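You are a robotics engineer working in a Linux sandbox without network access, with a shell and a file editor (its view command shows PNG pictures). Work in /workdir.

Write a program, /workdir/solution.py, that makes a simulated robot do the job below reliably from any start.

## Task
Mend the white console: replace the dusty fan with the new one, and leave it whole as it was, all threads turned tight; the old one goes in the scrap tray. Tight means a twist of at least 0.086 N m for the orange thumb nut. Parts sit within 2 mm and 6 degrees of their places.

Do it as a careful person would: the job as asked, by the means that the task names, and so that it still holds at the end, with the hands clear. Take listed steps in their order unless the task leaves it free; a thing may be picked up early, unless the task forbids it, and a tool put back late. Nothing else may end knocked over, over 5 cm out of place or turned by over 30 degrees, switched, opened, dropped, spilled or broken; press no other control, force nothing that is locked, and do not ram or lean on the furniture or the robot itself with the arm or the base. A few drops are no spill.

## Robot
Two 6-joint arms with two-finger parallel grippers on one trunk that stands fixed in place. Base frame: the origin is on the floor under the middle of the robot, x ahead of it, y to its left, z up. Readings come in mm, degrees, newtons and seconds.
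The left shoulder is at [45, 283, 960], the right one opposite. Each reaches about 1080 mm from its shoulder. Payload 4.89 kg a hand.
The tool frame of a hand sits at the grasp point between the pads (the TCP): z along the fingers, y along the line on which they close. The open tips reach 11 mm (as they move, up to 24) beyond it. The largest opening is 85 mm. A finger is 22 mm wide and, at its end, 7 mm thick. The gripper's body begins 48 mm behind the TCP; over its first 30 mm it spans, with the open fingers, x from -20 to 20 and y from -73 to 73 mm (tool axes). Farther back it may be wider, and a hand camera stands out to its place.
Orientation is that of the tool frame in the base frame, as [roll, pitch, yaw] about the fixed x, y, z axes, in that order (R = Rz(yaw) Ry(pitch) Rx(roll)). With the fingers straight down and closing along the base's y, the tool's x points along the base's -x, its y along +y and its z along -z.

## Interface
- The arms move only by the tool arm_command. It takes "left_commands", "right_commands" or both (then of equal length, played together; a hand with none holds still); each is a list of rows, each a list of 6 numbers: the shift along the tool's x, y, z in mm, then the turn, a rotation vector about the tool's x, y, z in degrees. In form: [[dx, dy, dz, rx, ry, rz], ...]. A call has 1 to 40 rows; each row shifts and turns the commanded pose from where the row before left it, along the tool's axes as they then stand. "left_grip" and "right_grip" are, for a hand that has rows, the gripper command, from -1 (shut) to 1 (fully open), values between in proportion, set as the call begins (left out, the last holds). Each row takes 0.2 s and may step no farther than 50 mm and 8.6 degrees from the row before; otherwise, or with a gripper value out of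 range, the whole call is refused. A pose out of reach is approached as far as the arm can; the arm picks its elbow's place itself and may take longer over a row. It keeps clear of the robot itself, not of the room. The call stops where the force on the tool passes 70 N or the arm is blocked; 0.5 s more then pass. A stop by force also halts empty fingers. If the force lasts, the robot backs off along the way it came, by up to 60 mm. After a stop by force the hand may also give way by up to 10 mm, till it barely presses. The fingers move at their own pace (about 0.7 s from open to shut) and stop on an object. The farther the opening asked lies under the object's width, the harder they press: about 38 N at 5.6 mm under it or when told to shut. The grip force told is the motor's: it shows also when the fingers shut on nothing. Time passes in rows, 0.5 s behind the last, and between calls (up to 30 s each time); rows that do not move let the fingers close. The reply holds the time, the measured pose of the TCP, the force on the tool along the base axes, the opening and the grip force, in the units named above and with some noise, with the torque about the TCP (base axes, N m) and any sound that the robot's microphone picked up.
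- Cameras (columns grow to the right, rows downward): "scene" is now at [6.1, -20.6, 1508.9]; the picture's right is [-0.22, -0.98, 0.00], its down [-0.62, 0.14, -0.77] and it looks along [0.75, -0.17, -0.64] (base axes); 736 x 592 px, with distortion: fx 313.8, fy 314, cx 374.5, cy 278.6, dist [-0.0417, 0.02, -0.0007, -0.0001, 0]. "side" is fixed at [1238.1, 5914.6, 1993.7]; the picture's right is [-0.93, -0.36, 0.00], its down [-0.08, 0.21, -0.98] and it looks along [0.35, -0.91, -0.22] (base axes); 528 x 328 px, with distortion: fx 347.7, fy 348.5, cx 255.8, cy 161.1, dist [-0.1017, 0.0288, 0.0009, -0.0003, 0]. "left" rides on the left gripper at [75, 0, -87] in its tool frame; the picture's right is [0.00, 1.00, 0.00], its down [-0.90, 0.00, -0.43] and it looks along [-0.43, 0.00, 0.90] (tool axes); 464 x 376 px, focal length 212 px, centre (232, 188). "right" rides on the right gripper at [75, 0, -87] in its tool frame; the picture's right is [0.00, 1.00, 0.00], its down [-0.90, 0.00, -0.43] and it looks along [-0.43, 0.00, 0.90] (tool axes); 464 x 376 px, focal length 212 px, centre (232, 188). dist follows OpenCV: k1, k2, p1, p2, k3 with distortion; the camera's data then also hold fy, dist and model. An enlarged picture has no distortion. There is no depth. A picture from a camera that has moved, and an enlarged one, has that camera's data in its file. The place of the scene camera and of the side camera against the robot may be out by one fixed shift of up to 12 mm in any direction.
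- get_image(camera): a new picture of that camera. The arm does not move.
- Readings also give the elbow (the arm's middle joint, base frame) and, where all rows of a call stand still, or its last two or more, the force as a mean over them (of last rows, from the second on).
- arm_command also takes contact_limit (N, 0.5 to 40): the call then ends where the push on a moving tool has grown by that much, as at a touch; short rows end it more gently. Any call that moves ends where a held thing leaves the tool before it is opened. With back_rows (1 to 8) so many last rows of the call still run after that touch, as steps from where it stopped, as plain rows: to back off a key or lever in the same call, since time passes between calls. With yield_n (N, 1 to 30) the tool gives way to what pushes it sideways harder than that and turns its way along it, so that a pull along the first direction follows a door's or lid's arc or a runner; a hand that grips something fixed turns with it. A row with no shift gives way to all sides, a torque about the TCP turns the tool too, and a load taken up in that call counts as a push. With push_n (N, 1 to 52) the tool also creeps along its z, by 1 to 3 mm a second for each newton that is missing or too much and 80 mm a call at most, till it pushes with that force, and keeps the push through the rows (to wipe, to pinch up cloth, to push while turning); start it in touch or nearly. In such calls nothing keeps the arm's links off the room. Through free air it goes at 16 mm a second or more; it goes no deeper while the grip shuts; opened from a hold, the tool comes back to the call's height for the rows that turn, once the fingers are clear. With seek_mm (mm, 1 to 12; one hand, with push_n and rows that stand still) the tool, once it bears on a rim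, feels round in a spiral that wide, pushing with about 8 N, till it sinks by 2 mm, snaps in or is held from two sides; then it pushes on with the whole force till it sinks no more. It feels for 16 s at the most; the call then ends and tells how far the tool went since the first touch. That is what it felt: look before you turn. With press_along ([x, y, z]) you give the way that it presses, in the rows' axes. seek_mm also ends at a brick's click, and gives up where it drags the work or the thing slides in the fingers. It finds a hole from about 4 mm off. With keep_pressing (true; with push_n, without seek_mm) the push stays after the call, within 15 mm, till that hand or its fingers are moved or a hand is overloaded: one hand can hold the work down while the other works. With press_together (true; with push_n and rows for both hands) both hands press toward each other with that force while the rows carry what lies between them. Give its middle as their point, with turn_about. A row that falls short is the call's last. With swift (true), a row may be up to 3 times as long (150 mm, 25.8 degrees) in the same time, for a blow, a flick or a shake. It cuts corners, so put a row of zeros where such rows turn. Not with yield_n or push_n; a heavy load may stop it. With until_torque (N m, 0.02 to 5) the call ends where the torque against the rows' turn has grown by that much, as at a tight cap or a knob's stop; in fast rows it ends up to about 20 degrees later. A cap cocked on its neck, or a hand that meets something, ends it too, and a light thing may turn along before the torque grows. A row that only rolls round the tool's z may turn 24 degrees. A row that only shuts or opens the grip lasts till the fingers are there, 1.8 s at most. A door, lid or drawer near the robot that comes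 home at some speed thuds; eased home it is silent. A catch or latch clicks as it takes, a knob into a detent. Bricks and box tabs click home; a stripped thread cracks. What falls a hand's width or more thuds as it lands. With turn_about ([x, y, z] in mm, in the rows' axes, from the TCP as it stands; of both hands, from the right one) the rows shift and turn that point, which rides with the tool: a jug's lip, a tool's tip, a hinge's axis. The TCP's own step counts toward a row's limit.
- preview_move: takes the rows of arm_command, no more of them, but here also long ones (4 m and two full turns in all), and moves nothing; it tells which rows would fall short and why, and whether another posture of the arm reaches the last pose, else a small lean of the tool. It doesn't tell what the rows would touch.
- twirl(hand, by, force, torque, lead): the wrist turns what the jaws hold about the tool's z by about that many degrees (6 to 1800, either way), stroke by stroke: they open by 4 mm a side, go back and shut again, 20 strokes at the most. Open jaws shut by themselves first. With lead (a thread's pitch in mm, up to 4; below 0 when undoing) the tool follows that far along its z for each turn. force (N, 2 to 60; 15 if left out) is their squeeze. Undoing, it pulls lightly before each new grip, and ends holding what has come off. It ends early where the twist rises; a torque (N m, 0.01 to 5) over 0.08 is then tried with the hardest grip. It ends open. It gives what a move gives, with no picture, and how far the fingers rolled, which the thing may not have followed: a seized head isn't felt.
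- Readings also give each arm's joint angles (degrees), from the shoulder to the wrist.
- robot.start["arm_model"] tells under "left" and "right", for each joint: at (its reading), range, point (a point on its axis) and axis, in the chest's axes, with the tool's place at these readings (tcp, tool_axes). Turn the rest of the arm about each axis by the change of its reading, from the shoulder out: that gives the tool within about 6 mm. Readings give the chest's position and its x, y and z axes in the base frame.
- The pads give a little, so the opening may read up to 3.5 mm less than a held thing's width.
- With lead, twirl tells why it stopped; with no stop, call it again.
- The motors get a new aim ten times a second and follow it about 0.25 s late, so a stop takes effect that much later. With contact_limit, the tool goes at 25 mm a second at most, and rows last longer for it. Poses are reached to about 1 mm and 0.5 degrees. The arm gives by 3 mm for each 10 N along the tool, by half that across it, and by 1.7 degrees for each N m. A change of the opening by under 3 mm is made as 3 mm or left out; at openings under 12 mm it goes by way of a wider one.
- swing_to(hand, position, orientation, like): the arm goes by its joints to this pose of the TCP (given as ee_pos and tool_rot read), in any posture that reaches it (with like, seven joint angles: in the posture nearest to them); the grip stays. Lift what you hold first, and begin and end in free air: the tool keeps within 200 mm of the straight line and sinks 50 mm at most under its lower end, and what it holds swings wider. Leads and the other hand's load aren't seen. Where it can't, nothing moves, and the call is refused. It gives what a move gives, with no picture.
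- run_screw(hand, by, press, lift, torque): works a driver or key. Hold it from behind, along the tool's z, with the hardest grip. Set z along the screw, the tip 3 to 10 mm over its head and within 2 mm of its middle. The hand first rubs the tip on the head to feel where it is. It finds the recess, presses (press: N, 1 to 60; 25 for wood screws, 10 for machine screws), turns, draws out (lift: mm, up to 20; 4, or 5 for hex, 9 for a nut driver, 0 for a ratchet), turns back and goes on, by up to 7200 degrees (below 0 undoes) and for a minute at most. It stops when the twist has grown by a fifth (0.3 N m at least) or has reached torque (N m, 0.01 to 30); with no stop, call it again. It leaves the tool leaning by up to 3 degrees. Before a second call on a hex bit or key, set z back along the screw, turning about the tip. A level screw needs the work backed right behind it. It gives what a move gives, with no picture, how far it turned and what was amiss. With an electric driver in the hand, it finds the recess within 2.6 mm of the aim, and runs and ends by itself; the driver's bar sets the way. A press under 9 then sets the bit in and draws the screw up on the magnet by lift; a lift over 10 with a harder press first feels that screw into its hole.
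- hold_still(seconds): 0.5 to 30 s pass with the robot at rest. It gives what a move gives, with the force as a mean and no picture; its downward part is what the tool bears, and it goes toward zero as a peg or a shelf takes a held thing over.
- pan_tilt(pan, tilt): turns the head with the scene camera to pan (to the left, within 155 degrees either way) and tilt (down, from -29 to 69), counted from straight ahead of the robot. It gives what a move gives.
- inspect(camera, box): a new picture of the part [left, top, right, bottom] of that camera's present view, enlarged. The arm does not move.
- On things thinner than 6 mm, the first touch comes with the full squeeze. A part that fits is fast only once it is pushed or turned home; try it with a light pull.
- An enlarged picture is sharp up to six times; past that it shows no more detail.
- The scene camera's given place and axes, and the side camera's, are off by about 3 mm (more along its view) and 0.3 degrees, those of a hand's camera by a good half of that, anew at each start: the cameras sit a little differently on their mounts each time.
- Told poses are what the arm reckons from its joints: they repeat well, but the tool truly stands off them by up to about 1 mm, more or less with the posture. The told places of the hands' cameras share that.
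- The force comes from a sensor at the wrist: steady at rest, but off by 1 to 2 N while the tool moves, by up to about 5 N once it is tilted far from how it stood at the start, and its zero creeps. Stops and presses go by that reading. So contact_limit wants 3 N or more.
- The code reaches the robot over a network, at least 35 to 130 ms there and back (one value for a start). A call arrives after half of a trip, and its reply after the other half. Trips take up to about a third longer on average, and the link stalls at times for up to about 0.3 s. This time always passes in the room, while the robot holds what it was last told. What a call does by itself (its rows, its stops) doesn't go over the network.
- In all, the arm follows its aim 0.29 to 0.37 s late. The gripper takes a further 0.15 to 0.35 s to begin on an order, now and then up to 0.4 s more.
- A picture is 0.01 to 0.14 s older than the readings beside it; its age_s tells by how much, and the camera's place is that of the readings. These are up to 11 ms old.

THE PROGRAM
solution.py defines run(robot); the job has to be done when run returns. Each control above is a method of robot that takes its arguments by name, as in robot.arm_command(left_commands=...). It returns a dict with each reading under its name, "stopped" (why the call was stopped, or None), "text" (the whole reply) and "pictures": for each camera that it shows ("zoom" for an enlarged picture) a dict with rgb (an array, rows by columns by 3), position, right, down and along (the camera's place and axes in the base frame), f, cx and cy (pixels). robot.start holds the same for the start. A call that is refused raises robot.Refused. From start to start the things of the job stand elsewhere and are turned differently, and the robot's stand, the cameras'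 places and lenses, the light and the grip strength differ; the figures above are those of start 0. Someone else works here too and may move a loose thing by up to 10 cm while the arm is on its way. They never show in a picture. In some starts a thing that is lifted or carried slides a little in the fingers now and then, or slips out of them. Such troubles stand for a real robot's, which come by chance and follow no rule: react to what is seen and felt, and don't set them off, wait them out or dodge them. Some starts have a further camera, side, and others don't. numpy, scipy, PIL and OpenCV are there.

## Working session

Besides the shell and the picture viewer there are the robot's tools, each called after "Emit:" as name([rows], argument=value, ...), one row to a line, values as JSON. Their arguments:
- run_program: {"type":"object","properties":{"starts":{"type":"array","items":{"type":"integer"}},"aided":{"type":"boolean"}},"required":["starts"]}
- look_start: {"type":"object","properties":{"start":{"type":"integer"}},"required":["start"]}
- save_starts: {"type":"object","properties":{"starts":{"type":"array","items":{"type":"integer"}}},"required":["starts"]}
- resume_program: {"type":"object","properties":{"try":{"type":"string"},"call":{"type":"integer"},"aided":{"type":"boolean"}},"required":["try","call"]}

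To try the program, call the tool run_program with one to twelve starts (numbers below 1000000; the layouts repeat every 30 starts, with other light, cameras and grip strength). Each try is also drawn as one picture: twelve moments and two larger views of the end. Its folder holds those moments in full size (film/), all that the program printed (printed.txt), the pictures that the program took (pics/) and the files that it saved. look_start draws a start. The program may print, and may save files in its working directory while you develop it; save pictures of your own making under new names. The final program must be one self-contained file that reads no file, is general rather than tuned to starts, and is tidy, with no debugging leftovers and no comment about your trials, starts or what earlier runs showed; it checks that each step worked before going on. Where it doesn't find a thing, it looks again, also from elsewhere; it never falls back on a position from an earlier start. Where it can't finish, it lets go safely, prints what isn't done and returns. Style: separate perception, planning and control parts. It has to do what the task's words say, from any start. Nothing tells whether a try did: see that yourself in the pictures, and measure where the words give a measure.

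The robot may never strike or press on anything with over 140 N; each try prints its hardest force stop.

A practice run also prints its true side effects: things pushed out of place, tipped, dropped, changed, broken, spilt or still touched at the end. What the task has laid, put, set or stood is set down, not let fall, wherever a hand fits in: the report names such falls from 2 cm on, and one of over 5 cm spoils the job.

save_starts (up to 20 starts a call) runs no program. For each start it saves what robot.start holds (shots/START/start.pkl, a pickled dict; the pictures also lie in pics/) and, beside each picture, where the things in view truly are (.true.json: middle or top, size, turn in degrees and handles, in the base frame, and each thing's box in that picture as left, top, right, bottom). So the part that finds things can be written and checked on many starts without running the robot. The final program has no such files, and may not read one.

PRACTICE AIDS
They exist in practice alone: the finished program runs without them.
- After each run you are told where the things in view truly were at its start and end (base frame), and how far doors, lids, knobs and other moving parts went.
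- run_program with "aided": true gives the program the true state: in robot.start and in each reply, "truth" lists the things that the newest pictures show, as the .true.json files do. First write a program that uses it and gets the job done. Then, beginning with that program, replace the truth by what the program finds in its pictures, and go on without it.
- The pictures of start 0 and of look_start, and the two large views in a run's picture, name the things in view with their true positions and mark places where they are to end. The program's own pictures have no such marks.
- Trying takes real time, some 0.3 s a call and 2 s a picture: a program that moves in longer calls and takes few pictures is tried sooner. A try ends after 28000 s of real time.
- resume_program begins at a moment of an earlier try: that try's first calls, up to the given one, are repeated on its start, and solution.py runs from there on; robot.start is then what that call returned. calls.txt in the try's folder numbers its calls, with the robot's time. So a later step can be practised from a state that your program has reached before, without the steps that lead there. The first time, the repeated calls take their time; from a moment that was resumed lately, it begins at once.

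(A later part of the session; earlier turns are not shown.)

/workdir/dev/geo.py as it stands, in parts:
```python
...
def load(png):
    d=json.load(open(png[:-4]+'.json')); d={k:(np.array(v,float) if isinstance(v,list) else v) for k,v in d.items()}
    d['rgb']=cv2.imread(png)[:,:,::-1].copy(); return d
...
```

View /workdir/dev/t.png

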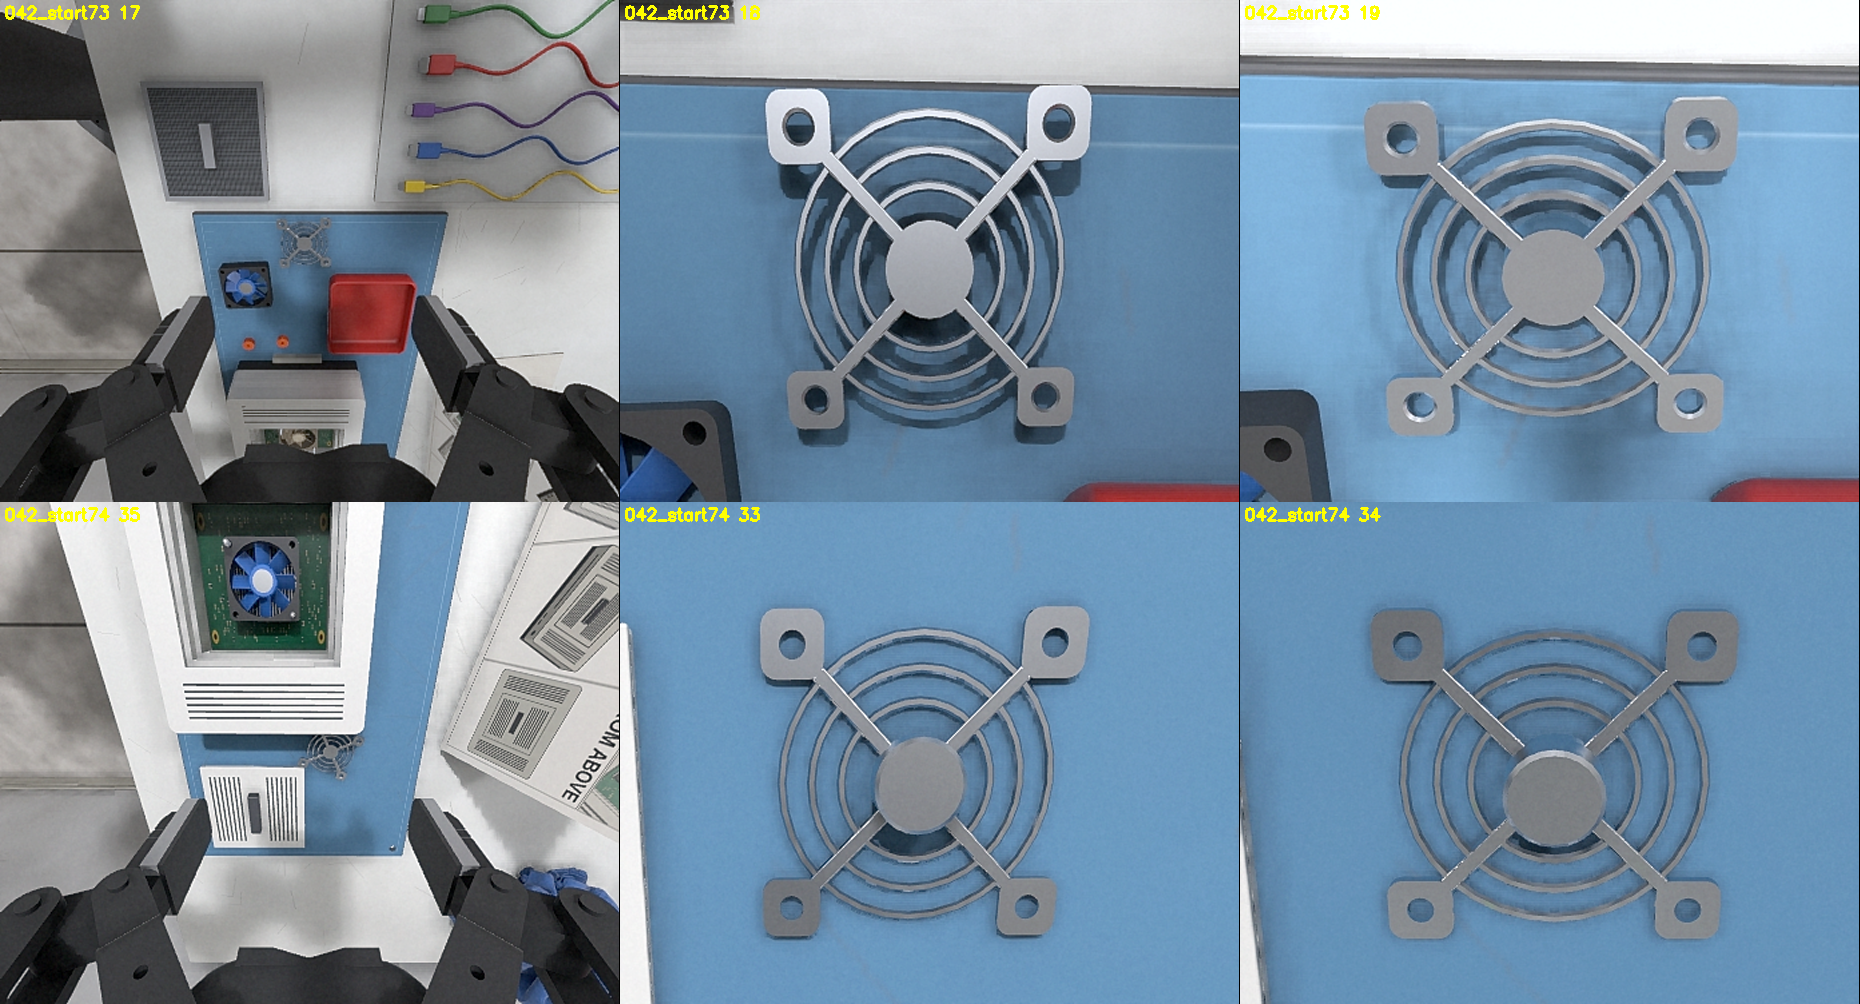

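```bash
cd /workdir && python3 - <<'EOF'
import pickle
s=pickle.load(open('runs/042_start73/state06.pkl','rb'))
print(s['call'], s['start']['arm_model']['left'])
EOF
python3 - <<'EOF'
exec(open('dev/tv.py').read())
import glob
fs=sorted(glob.glob('runs/042_start73/film/*'))
print(fs)
EOF
ls runs/042_start73 runs/042_start73/pics | head -60
```

```text
119 {'at': [-4.99, 1.82, 0.0, 100.12, 101.95, 89.99, -5.08], 'range': [[-170.0, 170.0], [-95.0, 112.0], [0.0, 0.0], [2.0, 164.0], [-66.0, 273.0], [-170.0, 170.0], [-175.0, 175.0]], 'point': [[60.0, 420.0, 0.0], [72.0, 282.5, 0.0], [72.0, 282.5, 0.0], [74.1, 414.2, 424.8], [456.1, 447.6, 343.7], [467.2, 321.1, 343.7], [566.8, 329.8, 243.7]], 'axis': [[0.0, 0.0, -1.0], [-0.087, 0.9962, 0.0], [0.0, 0.0, 0.0], [-0.087, 0.9962, 0.0], [0.087, -0.9962, 0.0], [0.9962, 0.087, 0.0002], [-0.0002, 0.0001, 1.0]], 'slides': [False, False, False, False, False, False, False], 'tcp': [566.9, 329.7, 101.7], 'tool_axes': [[-1.0, 0.0015, -0.0002], [0.0015, 1.0, -0.0001], [0.0002, -0.0001, -1.0]]}
['runs/042_start73/film/00_0s.png', 'runs/042_start73/film/01_26s.png', 'runs/042_start73/film/02_46s.png', 'runs/042_start73/film/03_73s.png', 'runs/042_start73/film/04_90s.png', 'runs/042_start73/film/05_119s.png', 'runs/042_start73/film/06_144s.png', 'runs/042_start73/film/07_183s.png', 'runs/042_start73/film/08_219s.png', 'runs/042_start73/film/09_277s.png', 'runs/042_start73/film/10_328s.png', 'runs/042_start73/film/11_402s.png']
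runs/042_start73:
calls.txt
film
film.png
fits.pkl
log.txt
pics
printed.txt
solution.py
state00.pkl
state01.pkl
state02.pkl
state03.pkl
state04.pkl
state05.pkl
state06.pkl
v001.pkl
v002.pkl
v003.pkl
v004.pkl
v005.pkl
v006.pkl
v007.pkl
v008.pkl
v009.pkl
v010.pkl
v011.pkl
v012.pkl
v013.pkl
v014.pkl
v015.pkl
v016.pkl
v017.pkl
v018.pkl
v019.pkl
v020.pkl
v021.pkl
v022.pkl
v023.pkl
v024.pkl
v025.pkl
v026.pkl
v027.pkl
v028.pkl
v029.pkl

runs/042_start73/pics:
000_left.json
000_left.png
000_right.json
000_right.png
000_scene.json
000_scene.png
000_side.json
000_side.png
005_right.json
005_right.png
014_right.json
014_right.png
018_right.json
```

View /workdir/runs/042_start73/film.png

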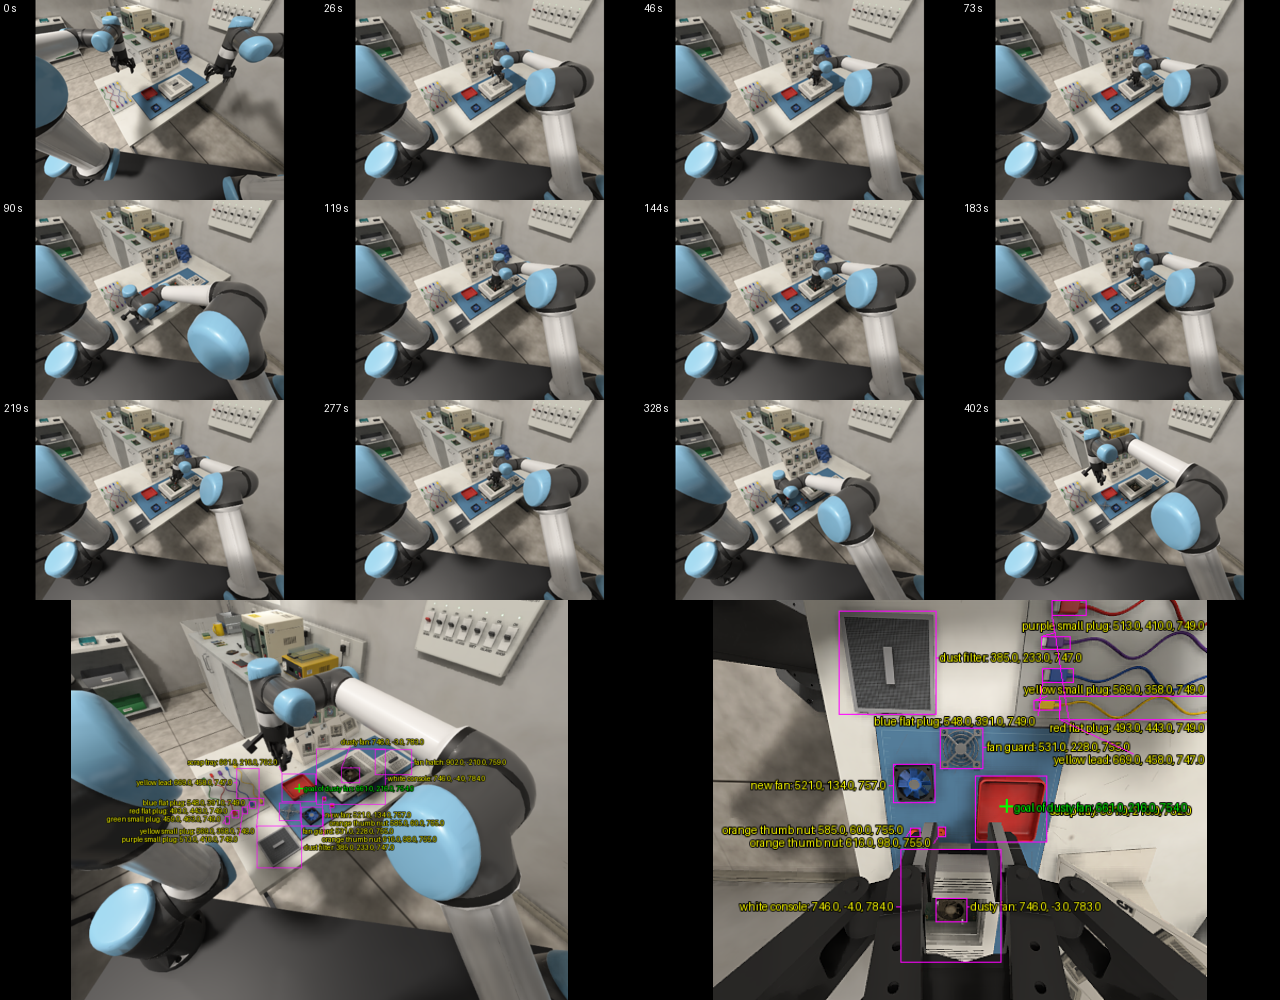

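```bash
cd /workdir && wc -l src/*.py && cat src/00_head.py src/10_shapes.py
```

```text
   94 src/00_head.py
  142 src/10_shapes.py
  368 src/20_vision.py
  114 src/30_spot.py
  188 src/40_plan.py
  146 src/50_arm.py
  506 src/60_job.py
 1558 total
"""Replace the dusty fan of the white console.

From the top down the console holds a hatch, a dust filter, two thumb nuts, a wire guard and the fan,
which sits on two studs. The right hand takes these out one by one, lays them on free spots, puts the
old fan in the scrap tray, and builds the stack up again round the new fan.

Lengths are in mm and angles in degrees. A pose is a 4 x 4 matrix in the base frame.
"""
from copy import copy
from dataclasses import dataclass
from itertools import product

import cv2
import numpy as np
from scipy.spatial.transform import Rotation

UP = np.array([0.0, 0.0, 1.0])


# ======================================================================================================
# Poses
# ======================================================================================================

def pose(position=(0, 0, 0), yaw=0.0, axes=None):
    result = np.eye(4)
    result[:3, :3] = Rotation.from_euler("z", yaw, degrees=True).as_matrix() if axes is None else axes
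    result[:3, 3] = position
    return result


def twist(step):
    """The pose of a shift and a rotation vector, six numbers in all."""
    return pose(step[:3], axes=Rotation.from_rotvec(step[3:], degrees=True).as_matrix())


def untwist(frame):
    return np.r_[frame[:3, 3], Rotation.from_matrix(frame[:3, :3]).as_rotvec(degrees=True)]


def inverse(frame):
    return pose(-frame[:3, :3].T @ frame[:3, 3], axes=frame[:3, :3].T)


def carry(frame, points):
    return np.asarray(points, float) @ frame[:3, :3].T + frame[:3, 3]


def raised(frame, height):
    return pose(frame[:3, 3] + height * UP, axes=frame[:3, :3])


def at_height(frame, z):
    return raised(frame, z - frame[2, 3])


def yaw_of(frame):
    return float(np.degrees(np.arctan2(frame[1, 0], frame[0, 0])))


def tilt_of(frame):
    """How far the frame's z stands from the vertical, up or down."""
    return float(np.degrees(np.arccos(min(1.0, abs(frame[2, 2])))))


def levelled(frame):
    return pose(frame[:3, 3], yaw_of(frame))


def trued(frame, limit=2.0):
    """The pose, levelled if it is tilted by no more than a measurement may be out."""
    return levelled(frame) if tilt_of(frame) < limit else frame


def eased(frame, limit):
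    """The pose, tilted back toward the level as far as it is tilted beyond a limit."""
    excess = max(tilt_of(frame) - limit, 0)
    axis = np.cross(frame[:3, 2], UP) / np.sin(np.radians(limit + excess))
    return pose(frame[:3, 3], axes=Rotation.from_rotvec(excess * axis, degrees=True).as_matrix() @ frame[:3, :3])


def apart(a, b):
    """The distance of two poses, seen from above."""
    return float(np.linalg.norm(a[:2, 3] - b[:2, 3]))


def wrap(angle, period=360.0):
    return (angle + period / 2) % period - period / 2


def turned_near(frame, yaw, period):
    """The pose, among those that look alike every period degrees, whose yaw is nearest to the given one."""
    return frame @ pose(yaw=period * round(wrap(yaw - yaw_of(frame)) / period))


# ======================================================================================================
# Perception: what the things look like
# ======================================================================================================
# A shape is a set of points on a thing's edges, one row each: position (3), the normal in the plane of
# the edge (3), a sign (1 if the normal points to the brighter side, -1 to the darker, 0 if unknown) and
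# a side (1 if the edge shows only where its normal points toward the camera, -1 only away from it).

def edge(start, end, z, sign=0, spacing=3.0):
    """A straight edge. Its normal points to the right of the way from start to end."""
    start, end = np.array(start, float), np.array(end, float)
    length = np.linalg.norm(end - start)
    count = max(1, round(length / spacing))
    way = (end - start) / length
    xy = start + np.outer((np.arange(count) + 0.5) / count * length, way)
    return np.c_[xy, np.tile([z, way[1], -way[0], 0.0, sign, 0], (count, 1))]


def box(centre, half, z, sign=0, spacing=3.0, corner=0.0):
    """The four sides of a rectangle, less its corners, with the normals outward."""
    (x, y), (a, b) = centre, half
    c, d = a - corner, b - corner
    return np.vstack([edge((x - c, y - b), (x + c, y - b), z, sign, spacing),
                      edge((x + a, y - d), (x + a, y + d), z, sign, spacing),
                      edge((x + c, y + b), (x - c, y + b), z, sign, spacing),
                      edge((x - a, y + d), (x - a, y - d), z, sign, spacing)])


def circle(centre, radius, z, sign=0, count=24):
    angle = (np.arange(count) + 0.5) * 2 * np.pi / count
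    normal = np.c_[np.cos(angle), np.sin(angle)]
    return np.c_[centre + radius * normal, np.full(count, z), normal, np.tile([0, sign, 0], (count, 1))]


def spun(shape, *angles):
    """Copies of a shape, turned about its z."""
    turns = [pose(yaw=angle) for angle in angles]
    return np.vstack([np.c_[carry(t, shape[:, :3]), carry(t, shape[:, 3:6]), shape[:, 6:]] for t in turns])


def lifted(shape, height):
    return shape + [0, 0, height, 0, 0, 0, 0, 0]


def near_side(shape):
    return shape + [0, 0, 0, 0, 0, 0, 0, 1]


def far_side(shape):
    return shape - [0, 0, 0, 0, 0, 0, 0, 1]


@dataclass(eq=False)
class Kind:
    """A sort of thing. Its frame sits in the middle of its underside."""
    shape: np.ndarray
    half: tuple             # half of its length and of its width
    face: float             # the height of the face that holds most of the shape
    height: float
    period: float           # it looks the same after a turn by this much
    grain: float = 1.0      # the size of a pixel in a search for it
    channel: tuple = (0.3, 0.5, 0.2)    # the mix of red, green and blue to which the signs apply
    grip_width: float = 0.0
    grip_floor: float = 0.0             # the height down to which the finger tips may reach
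    good: float = 0.7                   # the least quality of a true fit

    @property
    def radius(self):
        return float(np.hypot(*self.half))

    @property
    def body(self):
        """A box round the thing, with its low and its high corner."""
        return np.array([[(-self.half[0], -self.half[1], 0), (*self.half, self.face)]], float)

    @property
    def corners(self):
        return np.array(list(product(*zip(*self.body[0]))))

    def surround(self, place, margin):
        """The corners of a box that is a margin wider than the thing at this place."""
        return carry(place, self.corners + margin * np.sign(self.corners * [1, 1, 0]))


STUD_PITCH = 25.0           # the studs stand this far from the middle along both of the console's axes
MESH_PITCH = 2.2            # of the dust filter's wires
QUARTERS = (0, 90, 180, 270)

CONSOLE_VENTS = spun(np.vstack([box((80 + 6 * i, 0), (1.0, 70), 0, 1, 10, 0.5) for i in range(6)]), 0, 180)
HATCH_VENTS = spun(np.vstack([box((0, 18 + 6 * i), (52, 1.2), 6, 1, 8, 0.7) for i in range(7)]), 0, 180)
HATCH_SHAPE = np.vstack([HATCH_VENTS, far_side(box((0, 0), (29.6, 6.7), 17, 1, 3, 3)),
                         near_side(box((0, 0), (30, 7), 6.5, 1, 3, 3))])
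FILTER_SHAPE = np.vstack([box((0, 0), (53.75, 53.75), 6, 1, 5, 2), box((0, 0), (22, 6), 14, -1, 2, 1),
                          far_side(box((0, 0), (59.7, 59.7), 6, 0, 8, 2)),
                          near_side(box((0, 0), (59.7, 59.7), 0, 0, 8, 2))])
FAN_SHAPE = np.vstack([box((0, 0), (30, 30), 15, 0, 2.5, 5), circle((0, 0), 27.25, 15, 0, 48),
                       spun(circle((25, 25), 2.5, 15, 1, 10), *QUARTERS), circle((0, 0), 8.5, 14, 0, 24),
                       near_side(box((0, 0), (30, 30), 0, 0, 2.5, 5))])
GUARD_SHAPE = np.vstack([spun(np.vstack([box((25, 25), (6, 6), 2, 0, 1.5, 3), circle((25, 25), 2.5, 2, 0, 10)]),
                              *QUARTERS),
                         spun(np.vstack([edge((12, 1.5), (27, 1.5), 2, 0, 2), edge((12, -1.5), (27, -1.5), 2, 0, 2)]),
                              45, 135, 225, 315),
                         *[circle((0, 0), r + side, 1.85, 0, 20) for r in (15, 21, 27) for side in (-0.6, 0.4)],
                         circle((0, 0), 9, 9.5, 0, 32)])
NUT_SHAPE = np.vstack([circle((0, 0), 8.0, 10, -1, 48), circle((0, 0), 2.2, 10, 1, 16),
                       near_side(circle((0, 0), 7.9, 1.8, -1, 48))])
TRAY_SHAPE = box((0, 0), (57.5, 52.5), 25, -1, 4, 10)

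HATCH = Kind(HATCH_SHAPE, (65, 65), 6, 18, 180, grip_width=14, grip_floor=6)
FILTER = Kind(FILTER_SHAPE, (59.7, 59.7), 6, 14, 180, grip_width=12, grip_floor=6)
GUARD = Kind(GUARD_SHAPE, (31, 31), 2, 10, 90, grain=0.6, grip_width=18, grip_floor=2.5, good=0.55)
FAN = Kind(FAN_SHAPE, (30, 30), 15, 15, 90, grain=0.8, grip_width=60, grip_floor=3, good=0.55)
NUT = Kind(NUT_SHAPE, (8, 8), 10, 10, 1, grain=0.6, channel=(1.0, -0.4, -0.6), grip_width=16, grip_floor=0.3,
           good=0.55)
TRAY = Kind(TRAY_SHAPE, (57.5, 52.5), 25, 25, 180, grain=1.5)

# The console's frame sits in the middle of its top, with x along its length. Heights count from there.
CONSOLE = Kind(np.vstack([CONSOLE_VENTS, box((0, 0), (65.5, 65.5), 0, 1, 5, 3)]), (125, 90), 0, 0, 180)
CLOSED_CONSOLE = Kind(np.vstack([CONSOLE_VENTS, lifted(HATCH_SHAPE, -6)]), (125, 90), 0, 12, 180)
HATCH_SEAT, FILTER_SEAT, NUT_SEAT, GUARD_SEAT, FAN_SEAT = -6.0, -18.0, -25.0, -27.0, -42.0
STUD_TOP, BOARD_TOP, BENCH_TOP = -17.0, -68.0, -78.0
TRAY_FLOOR = 4.0
WELL_HALF = 52.0
WELL_EDGES = np.vstack([box((0, 0), (half, half), z)[:, :3] for half, z in ((65.5, 0), (60, -6), (WELL_HALF, -18))])
CONSOLE_BODY = np.array([[(-128, -93, -68), (128, 93, 1)]], float)


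def tip_reach(opening):
    """How far the finger tips stand out beyond the TCP."""
    return float(np.interp(opening, [0, 14, 26, 40, 60, 70, 85], [24.2, 24.4, 23.8, 22.2, 18.8, 16.1, 11.0]))


def gripper_boxes(opening):
    """The hand as boxes in the tool frame, each with its low and its high corner."""
    inner, tip = opening / 2, tip_reach(opening)
    finger = [[(-11.5, inner, tip - 39), (11.5, inner + 8, tip)],
              [(-8, inner + 6, tip - 50), (8, inner + 15, tip - 14)],
              [(-14, inner + 5, tip - 55), (14, inner + 26, tip - 31)],
              [(-20, min(inner + 2, 30), -75), (20, min(inner + 40, 73), tip - 42)]]
    other = [[(low[0], -high[1], low[2]), (high[0], -low[1], high[2])] for low, high in finger]
    return np.array(finger + other + [[(-30, -42, -150), (30, 42, -62)]], float)
```

```bash
cd /workdir && cat src/20_vision.py
```

```text
# ======================================================================================================
# Perception: pictures and fits
# ======================================================================================================

def camera_pose(picture):
    axes = np.column_stack([picture["right"], picture["down"], picture["along"]])
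    return pose(picture["position"], axes=Rotation.from_matrix(axes).as_matrix())


def tint(colours):
    """Colours without their brightness."""
    return colours / (colours.sum(-1, keepdims=True) + 15)


def ray_hits_boxes(eye, points, boxes):
    """Which of the points lie behind one of the boxes, seen from the eye."""
    way = points - eye
    way[np.abs(way) < 1e-9] = 1e-9
    hit = np.zeros(points.shape[:-1], bool)
    for low, high in boxes:
        a, b = (low - eye) / way, (high - eye) / way
        enter, leave = np.minimum(a, b).max(-1), np.maximum(a, b).min(-1)
        hit |= (enter < leave) & (enter < 1) & (leave > 0)
    return hit


class View:
    """A picture with its camera's pose. For a hand's camera, also where the hand stands in its way."""

    def __init__(self, picture, camera=None, tool=None, opening=85.0, balance=1.0):
        self.rgb = (np.asarray(picture["rgb"]) * balance).astype(np.float32)
        self.camera = camera_pose(picture) if camera is None else camera
        self.focal = np.array([picture["f"], picture.get("fy", picture["f"])], float)
        self.centre = np.array([picture["cx"], picture["cy"]], float) - 0.5
        self.dist = picture.get("dist")
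        self.tool, self.opening = tool, opening
        self.screens = []   # further things in the way, as a pose and boxes in it

    def behind(self, *screens):
        """The same view with these things in the way."""
        view = copy(self)
        view.screens = list(screens)
        return view

    def suited_to(self, kind, place):
        """The same view less what would pass for edges of a thing at this place: a mesh, or shades of red."""
        view = copy(self)
        if kind is FILTER:
            size = 2 * int(MESH_PITCH / 2 * self.pixels_per_mm(place[:3, 3])) + 1
            view.rgb = cv2.morphologyEx(self.rgb, cv2.MORPH_OPEN, np.ones((min(size, 15),) * 2))
        if kind is TRAY:
            view.rgb = 200 * np.clip((tint(self.rgb)[..., [0, 0, 0]] - 0.35) / 0.1, 0, 1)
        return view

    def project(self, points):
        local = carry(inverse(self.camera), points)
        x, y = np.moveaxis(local[..., :2] / np.maximum(local[..., 2:], 1e-3), -1, 0)
        if self.dist is not None:
            k1, k2, p1, p2, k3 = self.dist
            r = np.minimum(x * x + y * y, 4.0)
            gain = 1 + r * (k1 + r * (k2 + r * k3))
            x, y = x * gain + 2 * p1 * x * y + p2 * (r + 2 * x * x), y * gain + p1 * (r + 2 * y * y) + 2 * p2 * x * y
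        return np.stack([x, y], -1) * self.focal + self.centre

    def pixels_per_mm(self, point):
        return self.focal[0] / max(carry(inverse(self.camera), point)[2], 1.0)

    def pixels_apart(self, a, b):
        return float(np.linalg.norm(self.project(a[:3, 3]) - self.project(b[:3, 3])))

    def shows(self, points, margin=2):
        pixels = self.project(points)
        seen = ((pixels >= margin) & (pixels <= np.array(self.rgb.shape[1::-1]) - 1 - margin)).all(-1)
        hand = [] if self.tool is None else [(self.tool, gripper_boxes(self.opening))]
        for frame, boxes in hand + self.screens:
            back = inverse(frame)
            seen &= ~ray_hits_boxes(carry(back, self.camera[:3, 3]), carry(back, points), boxes)
        return seen

    def box_round(self, points):
        """A part of the picture that holds the points, of the picture's own shape and a sixth of its size at least."""
        size = np.array(self.rgb.shape[1::-1])
        pixels = np.clip(self.project(points), 0, size)
        half = size / 2 * np.clip((np.ptp(pixels, axis=0) / size).max(), 1 / 6, 1)
        middle = np.clip((pixels.min(0) + pixels.max(0)) / 2, half, size - half)
        return [int(value) for value in np.r_[middle - half, middle + half]]

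    def sample(self, pixels):
        pixels = np.clip(pixels, -1e4, 1e4).astype(np.float32)
        return cv2.remap(self.rgb, pixels[..., 0], pixels[..., 1], cv2.INTER_LINEAR, borderMode=cv2.BORDER_REPLICATE)

    def colours(self, points):
        """The colours of those of the points that are in sight."""
        return self.sample(self.project(points)[None])[0][self.shows(points)]

    def from_above(self, plane, half, grain):
        """The plane as a square picture, rows along its y and columns along its x, and where that is in sight."""
        steps = np.arange(-round(half / grain), round(half / grain) + 1) * grain
        points = carry(plane, np.stack([*np.meshgrid(steps, steps), np.zeros((len(steps),) * 2)], -1))
        stride = max(1, len(steps) // 100)
        seen = self.shows(points[::stride, ::stride]).astype(np.uint8)
        seen = cv2.erode(cv2.resize(seen, points.shape[:2], interpolation=cv2.INTER_NEAREST), np.ones((3, 3)))
        return self.sample(self.project(points)), seen > 0


def thinned(shape, count):
    return shape[np.unique(np.linspace(0, len(shape) - 1, count).astype(int))]


def edge_likeness(image, seen, kind):
    """How much (up to 1) each pixel looks like an edge, without and with a sign, for normals in 16 directions."""
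    image = cv2.GaussianBlur(16 * np.sqrt(image), (0, 0), 0.8)
    dx, dy = cv2.Sobel(image, cv2.CV_32F, 1, 0) / 8, cv2.Sobel(image, cv2.CV_32F, 0, 1) / 8
    channel = np.array(kind.channel, np.float32)
    gx, gy = dx @ channel, dy @ channel
    xx, xy, yy = (dx * dx).mean(-1), (dx * dy).mean(-1), (dy * dy).mean(-1)
    angle = np.arange(16, dtype=np.float32)[:, None, None] * np.pi / 8
    c, s = np.cos(angle), np.sin(angle)
    likeness = np.stack([(c * c * xx + 2 * c * s * xy + s * s * yy) / (xx + yy + 4),
                         np.maximum((c * gx + s * gy) / np.sqrt(gx * gx + gy * gy + 4), 0)])
    return np.where(seen, likeness * likeness * likeness, np.float32(0.2))


def direction_index(x, y, sign):
    return (np.rint(np.arctan2(y, x) * (8 / np.pi)).astype(int) + 8 * (sign < 0)) % 16


def squareness(eye, positions, normals):
    """1 for faces that are turned well toward the eye, down to 0 for those seen edge-on, which fit any line."""
    rays = eye - positions
    return np.clip(2.8 * (rays * normals).sum(-1) / np.linalg.norm(rays, axis=-1), 0, 1)


def search(view, kind, plane, reach, yaws, count=3):
    """The poses on a plane, within reach of its origin, at which the picture's edges run most like the kind's."""
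    shape = thinned(kind.shape[np.abs(kind.shape[:, 2] - kind.face) < 2], 160)
    grain = max(kind.grain, reach / 200)
    rim = int(np.linalg.norm(shape[:, :2], axis=1).max() / grain) + 2
    likeness = edge_likeness(*view.from_above(plane @ pose((0, 0, kind.face)), reach + rim * grain, grain), kind)
    size = likeness.shape[-1] - 2 * rim
    best, best_yaw = np.full((size, size), -1.0, np.float32), np.zeros((size, size))
    for yaw in yaws:
        score = np.zeros((size, size), np.float32)
        x, y, _, nx, ny, _, sign, _ = spun(shape, yaw).T
        columns, rows = rim + np.rint(np.array([x, y]) / grain).astype(int)
        for signed, index, row, column in zip(np.abs(sign).astype(int), direction_index(nx, ny, sign), rows, columns):
            score += likeness[signed, index, row:row + size, column:column + size]
        best_yaw[score > best] = yaw
        best = np.maximum(best, score)
    found = []
    for _ in range(count):
        row, column = np.unravel_index(best.argmax(), best.shape)
        if best[row, column] < 0:
            break
        x, y = (np.array([column, row]) - (size - 1) / 2) * grain
        found.append(plane @ pose((x, y, 0), best_yaw[row, column]))
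        cv2.circle(best, (int(column), int(row)), int(4 / grain), -1.0, -1)
    return found


class TiltedSearch:
    """A search for a thing that may have come to rest at any tilt, round the origin of a level plane.

    Many poses are tried at random and the best ones are improved step by step, at first on smeared edges.
    """

    def __init__(self, view, kind, plane, reach):
        self.kind, self.plane, self.reach, self.grain = kind, plane, reach, 1.5 * kind.grain
        self.shape = thinned(kind.shape[kind.shape[:, 7] <= 0], 48).astype(np.float32)
        self.eye = carry(inverse(plane), view.camera[:3, 3]).astype(np.float32)
        self.sharp = edge_likeness(*view.from_above(plane, reach + 1.5 * kind.radius, self.grain), kind)
        self.random = np.random.default_rng(0)

    def smeared(self, span):
        kernel = np.ones((2 * round(span / self.grain) + 1,) * 2)
        return np.array([[cv2.GaussianBlur(cv2.dilate(layer, kernel), (3, 3), 0.6) for layer in layers]
                         for layers in self.sharp])

    def scores(self, likeness, positions, axes):
        rows = axes.astype(np.float32).transpose(1, 0, 2)
        x, y, z = rows @ self.shape[:, :3].T + (positions - self.eye).T[..., None].astype(np.float32)
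        dx, dy, dz = rows @ np.cross(UP, self.shape[:, 3:6]).T.astype(np.float32)
        last, sign = likeness.shape[-1] - 1, self.shape[:, 6]
        column, row = (np.clip((eye - ray / z * self.eye[2]) / self.grain + last / 2 + 0.5, 0, last).astype(int)
                       for eye, ray in zip(self.eye, (x, y)))
        index = direction_index(y * dz - dy * z, dx * z - x * dz, sign)
        scores = likeness[np.abs(sign).astype(int), index, row, column].mean(-1)
        return scores * squareness(self.eye, positions, axes[..., 2])

    def best(self, likeness, positions, axes):
        """The score, the position and the axes of the best of the poses."""
        scores = self.scores(likeness, positions, axes)
        return scores.max(), positions[scores.argmax()], axes[scores.argmax()]

    def run(self, floor_at):
        """The likeliest poses. floor_at gives the lowest and the highest level on which the thing may stand."""
        span, size = self.kind.radius / 14, 3000
        lean = self.random.uniform(-50, 50, (size, 3)) * [1, 1, 0]
        axes = (Rotation.from_rotvec(lean, degrees=True)
                * Rotation.from_rotvec(np.outer(self.random.uniform(-np.pi, np.pi, size), UP))).as_matrix()
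        depth = -(axes[:, 2] @ self.kind.corners.T).min(1)
        likeness, leads = self.smeared(span), []
        for cell in product(np.arange(-self.reach, self.reach + 1, 2.5 * span), repeat=2):
            low, high = np.array(floor_at(self.plane @ pose((*cell, 0)))) - self.plane[2, 3]
            positions = self.random.uniform((-span, -span, low), (span, span, high), (size, 3)) + (*cell, 0)
            leads.append(self.best(likeness, positions + np.outer(depth, UP), axes))
        for step, kept in zip(span * np.array([0.7, 0.5, 0.35, 0.25, 0.15, 0.1]), (120, 80, 60, 40, 30, 20)):
            likeness = self.smeared(step)
            shifts = self.random.normal(0, step, (size // 3, 3)) * [1, 1, 2]
            spread = step / self.kind.radius * np.array([3, 3, 1])
            turns = Rotation.from_rotvec(self.random.normal(0, spread, shifts.shape)).as_matrix()
            leads = [self.best(likeness, position + shifts, axes @ turns)
                     for _, position, axes in sorted(leads, key=lambda lead: -lead[0])[:kept]]
        leads.sort(key=lambda lead: -lead[0])
        return [self.plane @ pose(position, axes=axes) for _, position, axes in leads]


def match_edges(view, kind, place, span):
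    """For each point of the shape in sight, the nearest strong edge of the picture within span mm across it.

    Gives the points, the edges' pixels, the normals in the picture and weights that are 0 where none is found.
    """
    points, normals = carry(place, kind.shape[:, :3]), kind.shape[:, 3:6] @ place[:3, :3].T
    facing = ((view.camera[:3, 3] - points) * normals).sum(1)
    seen = view.shows(points, margin=4) & (facing * kind.shape[:, 7] >= 0)
    points, normals, signs = points[seen], normals[seen], kind.shape[seen, 6:7]
    if not len(points):
        return kind.shape[seen, :3], np.zeros((0, 2)), np.zeros((0, 2)), np.zeros(0)
    pixels = view.project(points)
    along = view.project(points + 0.1 * np.cross(place[:3, 2], normals)) - pixels
    along /= np.linalg.norm(along, axis=1, keepdims=True)
    across = along[:, ::-1] * [1, -1]
    across *= np.sign(((view.project(points + 0.1 * normals) - pixels) * across).sum(1, keepdims=True))
    reach = max(span * view.pixels_per_mm(place[:3, 3]), 1.5)
    offsets = np.arange(-np.ceil(2 * reach + 3.6), np.ceil(2 * reach + 3.6) + 1) / 2
    line = pixels[:, None] + offsets[:, None] * across[:, None]
    profile = sum(view.sample(line + side * along[:, None]) for side in (-1.2, 0, 1.2)) / 3
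    slope = cv2.GaussianBlur(np.gradient(profile, 0.5, axis=1), (7, 1), 1.2)
    strength = np.where(signs == 0, np.sqrt((slope ** 2).mean(-1)), signs * (slope @ np.array(kind.channel)))
    middle = strength[:, 1:-1]
    peak = (middle >= strength[:, :-2]) & (middle > strength[:, 2:]) & (np.abs(offsets[1:-1]) <= reach)
    merit = np.where(peak, np.sqrt(np.maximum(middle, 0)) * np.exp(-(offsets[1:-1] / reach) ** 2), 0)
    rows, index = np.arange(len(points)), merit.argmax(1) + 1
    before, top, after = (strength[rows, index + k] for k in (-1, 0, 1))
    offset = offsets[index] + 0.25 * (before - after) / np.minimum(before - 2 * top + after, -1e-6)
    contrast = top / (1.0 + 0.015 * profile[rows, index].mean(-1))
    weights = np.where(merit.max(1) > 0, np.clip(contrast - 0.6, 0, 2) / 2, 0)
    return kind.shape[seen, :3], pixels + np.clip(offset, -reach, reach)[:, None] * across, across, weights


def solve(misfit, state, slack, noise, rounds=3):
    """Robust least squares. misfit gives residuals and weights; slack is how far each unknown may stray from 0.

    Residuals of up to about three times the noise are never left out as strays.
    """
    for _ in range(rounds):
        residual, weights = misfit(state)
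        if weights.sum() < 5:
            break
        jacobian = np.column_stack([(misfit(state + 1e-3 * unit)[0] - residual) / 1e-3 for unit in np.eye(len(state))])
        scale = max(1.5 * np.median(np.abs(residual[weights > 0])), noise)
        weights = weights * np.maximum(1 - (residual / (3.5 * scale)) ** 2, 0) ** 2 / (2 * scale) ** 2
        normal = jacobian.T @ (weights[:, None] * jacobian) + np.diag(1 / slack ** 2)
        state = state - np.linalg.solve(normal, jacobian.T @ (weights * residual) + state / slack ** 2)
    return state


def edge_misfit(views, matches, place):
    residuals = [((view.project(carry(place, points)) - pixels) * across).sum(1)
                 for view, (points, pixels, across, _) in zip(views, matches)]
    return np.concatenate(residuals), np.concatenate([match[3] for match in matches])


@dataclass
class Fit:
    place: np.ndarray
    quality: float      # the share of the points in sight that lie on an edge
    seen: float         # the share of the points that are in sight

    @property
    def merit(self):
        return self.quality * min(1.0, self.seen / 0.25)


LYING = np.array([10, 10, 0.05, 0.05, 0.05, 10])    # the slack of a thing on a known face
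UPRIGHT = np.array([10, 10, 5.0, 0.05, 0.05, 10])
FREE = np.array([10, 10, 5.0, 5.0, 5.0, 10])
TILTED = np.array([10, 10, 8.0, 15.0, 15.0, 10])
HELD = np.array([10, 10, 3.0, 0.3, 3.0, 10])        # between the pads it can tilt about its y alone


def fit(views, kind, guess, slack, spans=(2.0, 1.4, 1.0, 0.7, 0.5)):
    """Draws a guessed pose onto the edges in the pictures."""
    state, scale = np.zeros(6), views[0].pixels_per_mm(guess[:3, 3])
    for span in spans:
        matches = [match_edges(view, kind, guess @ twist(state), span) for view in views]
        noise = 0.25 + 0.3 * (span - spans[-1]) * scale
        state = solve(lambda s: edge_misfit(views, matches, guess @ twist(s)), state, slack, noise)
    place = guess @ twist(state)
    residual, weights = edge_misfit(views, matches, place)
    quality = (np.minimum(2 * weights, 1) * (np.abs(residual) < max(0.7, 0.25 * scale))).sum() / max(len(weights), 1)
    quality *= squareness(views[0].camera[:3, 3], place[:3, 3], place[:3, 2])
    return Fit(place, float(quality), len(weights) / len(views) / len(kind.shape))


def calibrate(views, places, top):
    """The error of the camera's told pose, as a pose in the camera's frame, and the console's true pose.

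    The views show the closed console at different turns of the wrist, places are its poses as each view
    has them, and top is the height of its top as felt by the fingers.
    """
    told = [view.camera for view in views]
    console = at_height(levelled(places[0]), top)
    slack = np.array([3, 3, 3, 0.25, 0.25, 0.25, 10, 10, 0.02, 0.1, 0.1, 5])

    def placed(state):
        for view, camera in zip(views, told):
            view.camera = camera @ twist(state[:6])
        return console @ twist(state[6:])

    matches = [match_edges(view, CLOSED_CONSOLE, place, 0.6) for view, place in zip(views, places)]
    state = np.zeros(12)
    for noise in (10.0, 3.0, 1.0, 0.25):
        state = solve(lambda s: edge_misfit(views, matches, placed(s)), state, slack, noise, rounds=5)
    return twist(state[:6]), placed(state)


def locate(view, kind, guesses, reach, swing, slack, count=3):
    """Fits of a thing that lies within reach and swing of one of the guessed poses, best first."""
    view = view.suited_to(kind, guesses[0])
    step = min(np.degrees(2 * max(kind.grain, reach / 150) / kind.radius), 8.0)
    steps = int(min(swing, kind.period / 2) / step + 0.5)
    fits = [fit([view], kind, start, slack) for guess in guesses
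            for start in search(view, kind, guess, reach, np.arange(-steps, steps + 1) * step, count)]
    return sorted(fits, key=lambda f: -f.merit)


def locate_tilted(view, kind, plane, reach, floor_at):
    """Fits of a thing that lies at any tilt within reach of a level plane's origin."""
    view = view.suited_to(kind, plane)
    return [fit([view], kind, start, TILTED, spans=(3.0, 2.0, 1.4, 1.0, 0.7, 0.5))
            for start in TiltedSearch(view, kind, plane, reach).run(floor_at)]


def locate_in_both(views, kind, guesses):
    """Fits of a thing near one of the guessed poses on which two pictures from different places agree."""
    swing, slack = (0, LYING) if kind is NUT else (10, TILTED)
    leads = [found.place for view in views for found in locate(view, kind, guesses, 14, swing, slack, count=2)[:8]]
    views, fits = [view.suited_to(kind, guesses[0]) for view in views], []
    for lead in leads:
        if kind is NUT:     # too small for its size in one picture to tell its height
            lead = fit(views, kind, lead, UPRIGHT).place
        first, last = (fit([view], kind, lead, slack) for view in views)
        gap = np.linalg.norm((first.place - last.place)[:3, 3])
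        if gap < 4:
            fits.append(Fit(last.place, (first.merit + last.merit) / 2 - 0.03 * gap, seen=1.0))
    return fits


def locate_held(view, kind, guess):
    """The fit of a thing between the pads, where it may have slid down or tilted since the guess, or None."""
    def strayed(found):
        return np.abs(untwist(inverse(guess) @ found.place)).sum()

    slid = [guess @ twist(np.r_[0, 0, -drop, 0, tilt, 0]) for drop in (0, 3, 6) for tilt in (0, -6, 6)]
    fits = [found for found in locate(view, kind, slid, 10, 6, HELD, count=2)
            if found.merit >= kind.good and abs((inverse(view.tool) @ found.place)[1, 3]) < 1.2]
    return max(fits, key=lambda found: found.merit - 0.006 * strayed(found), default=None)
```

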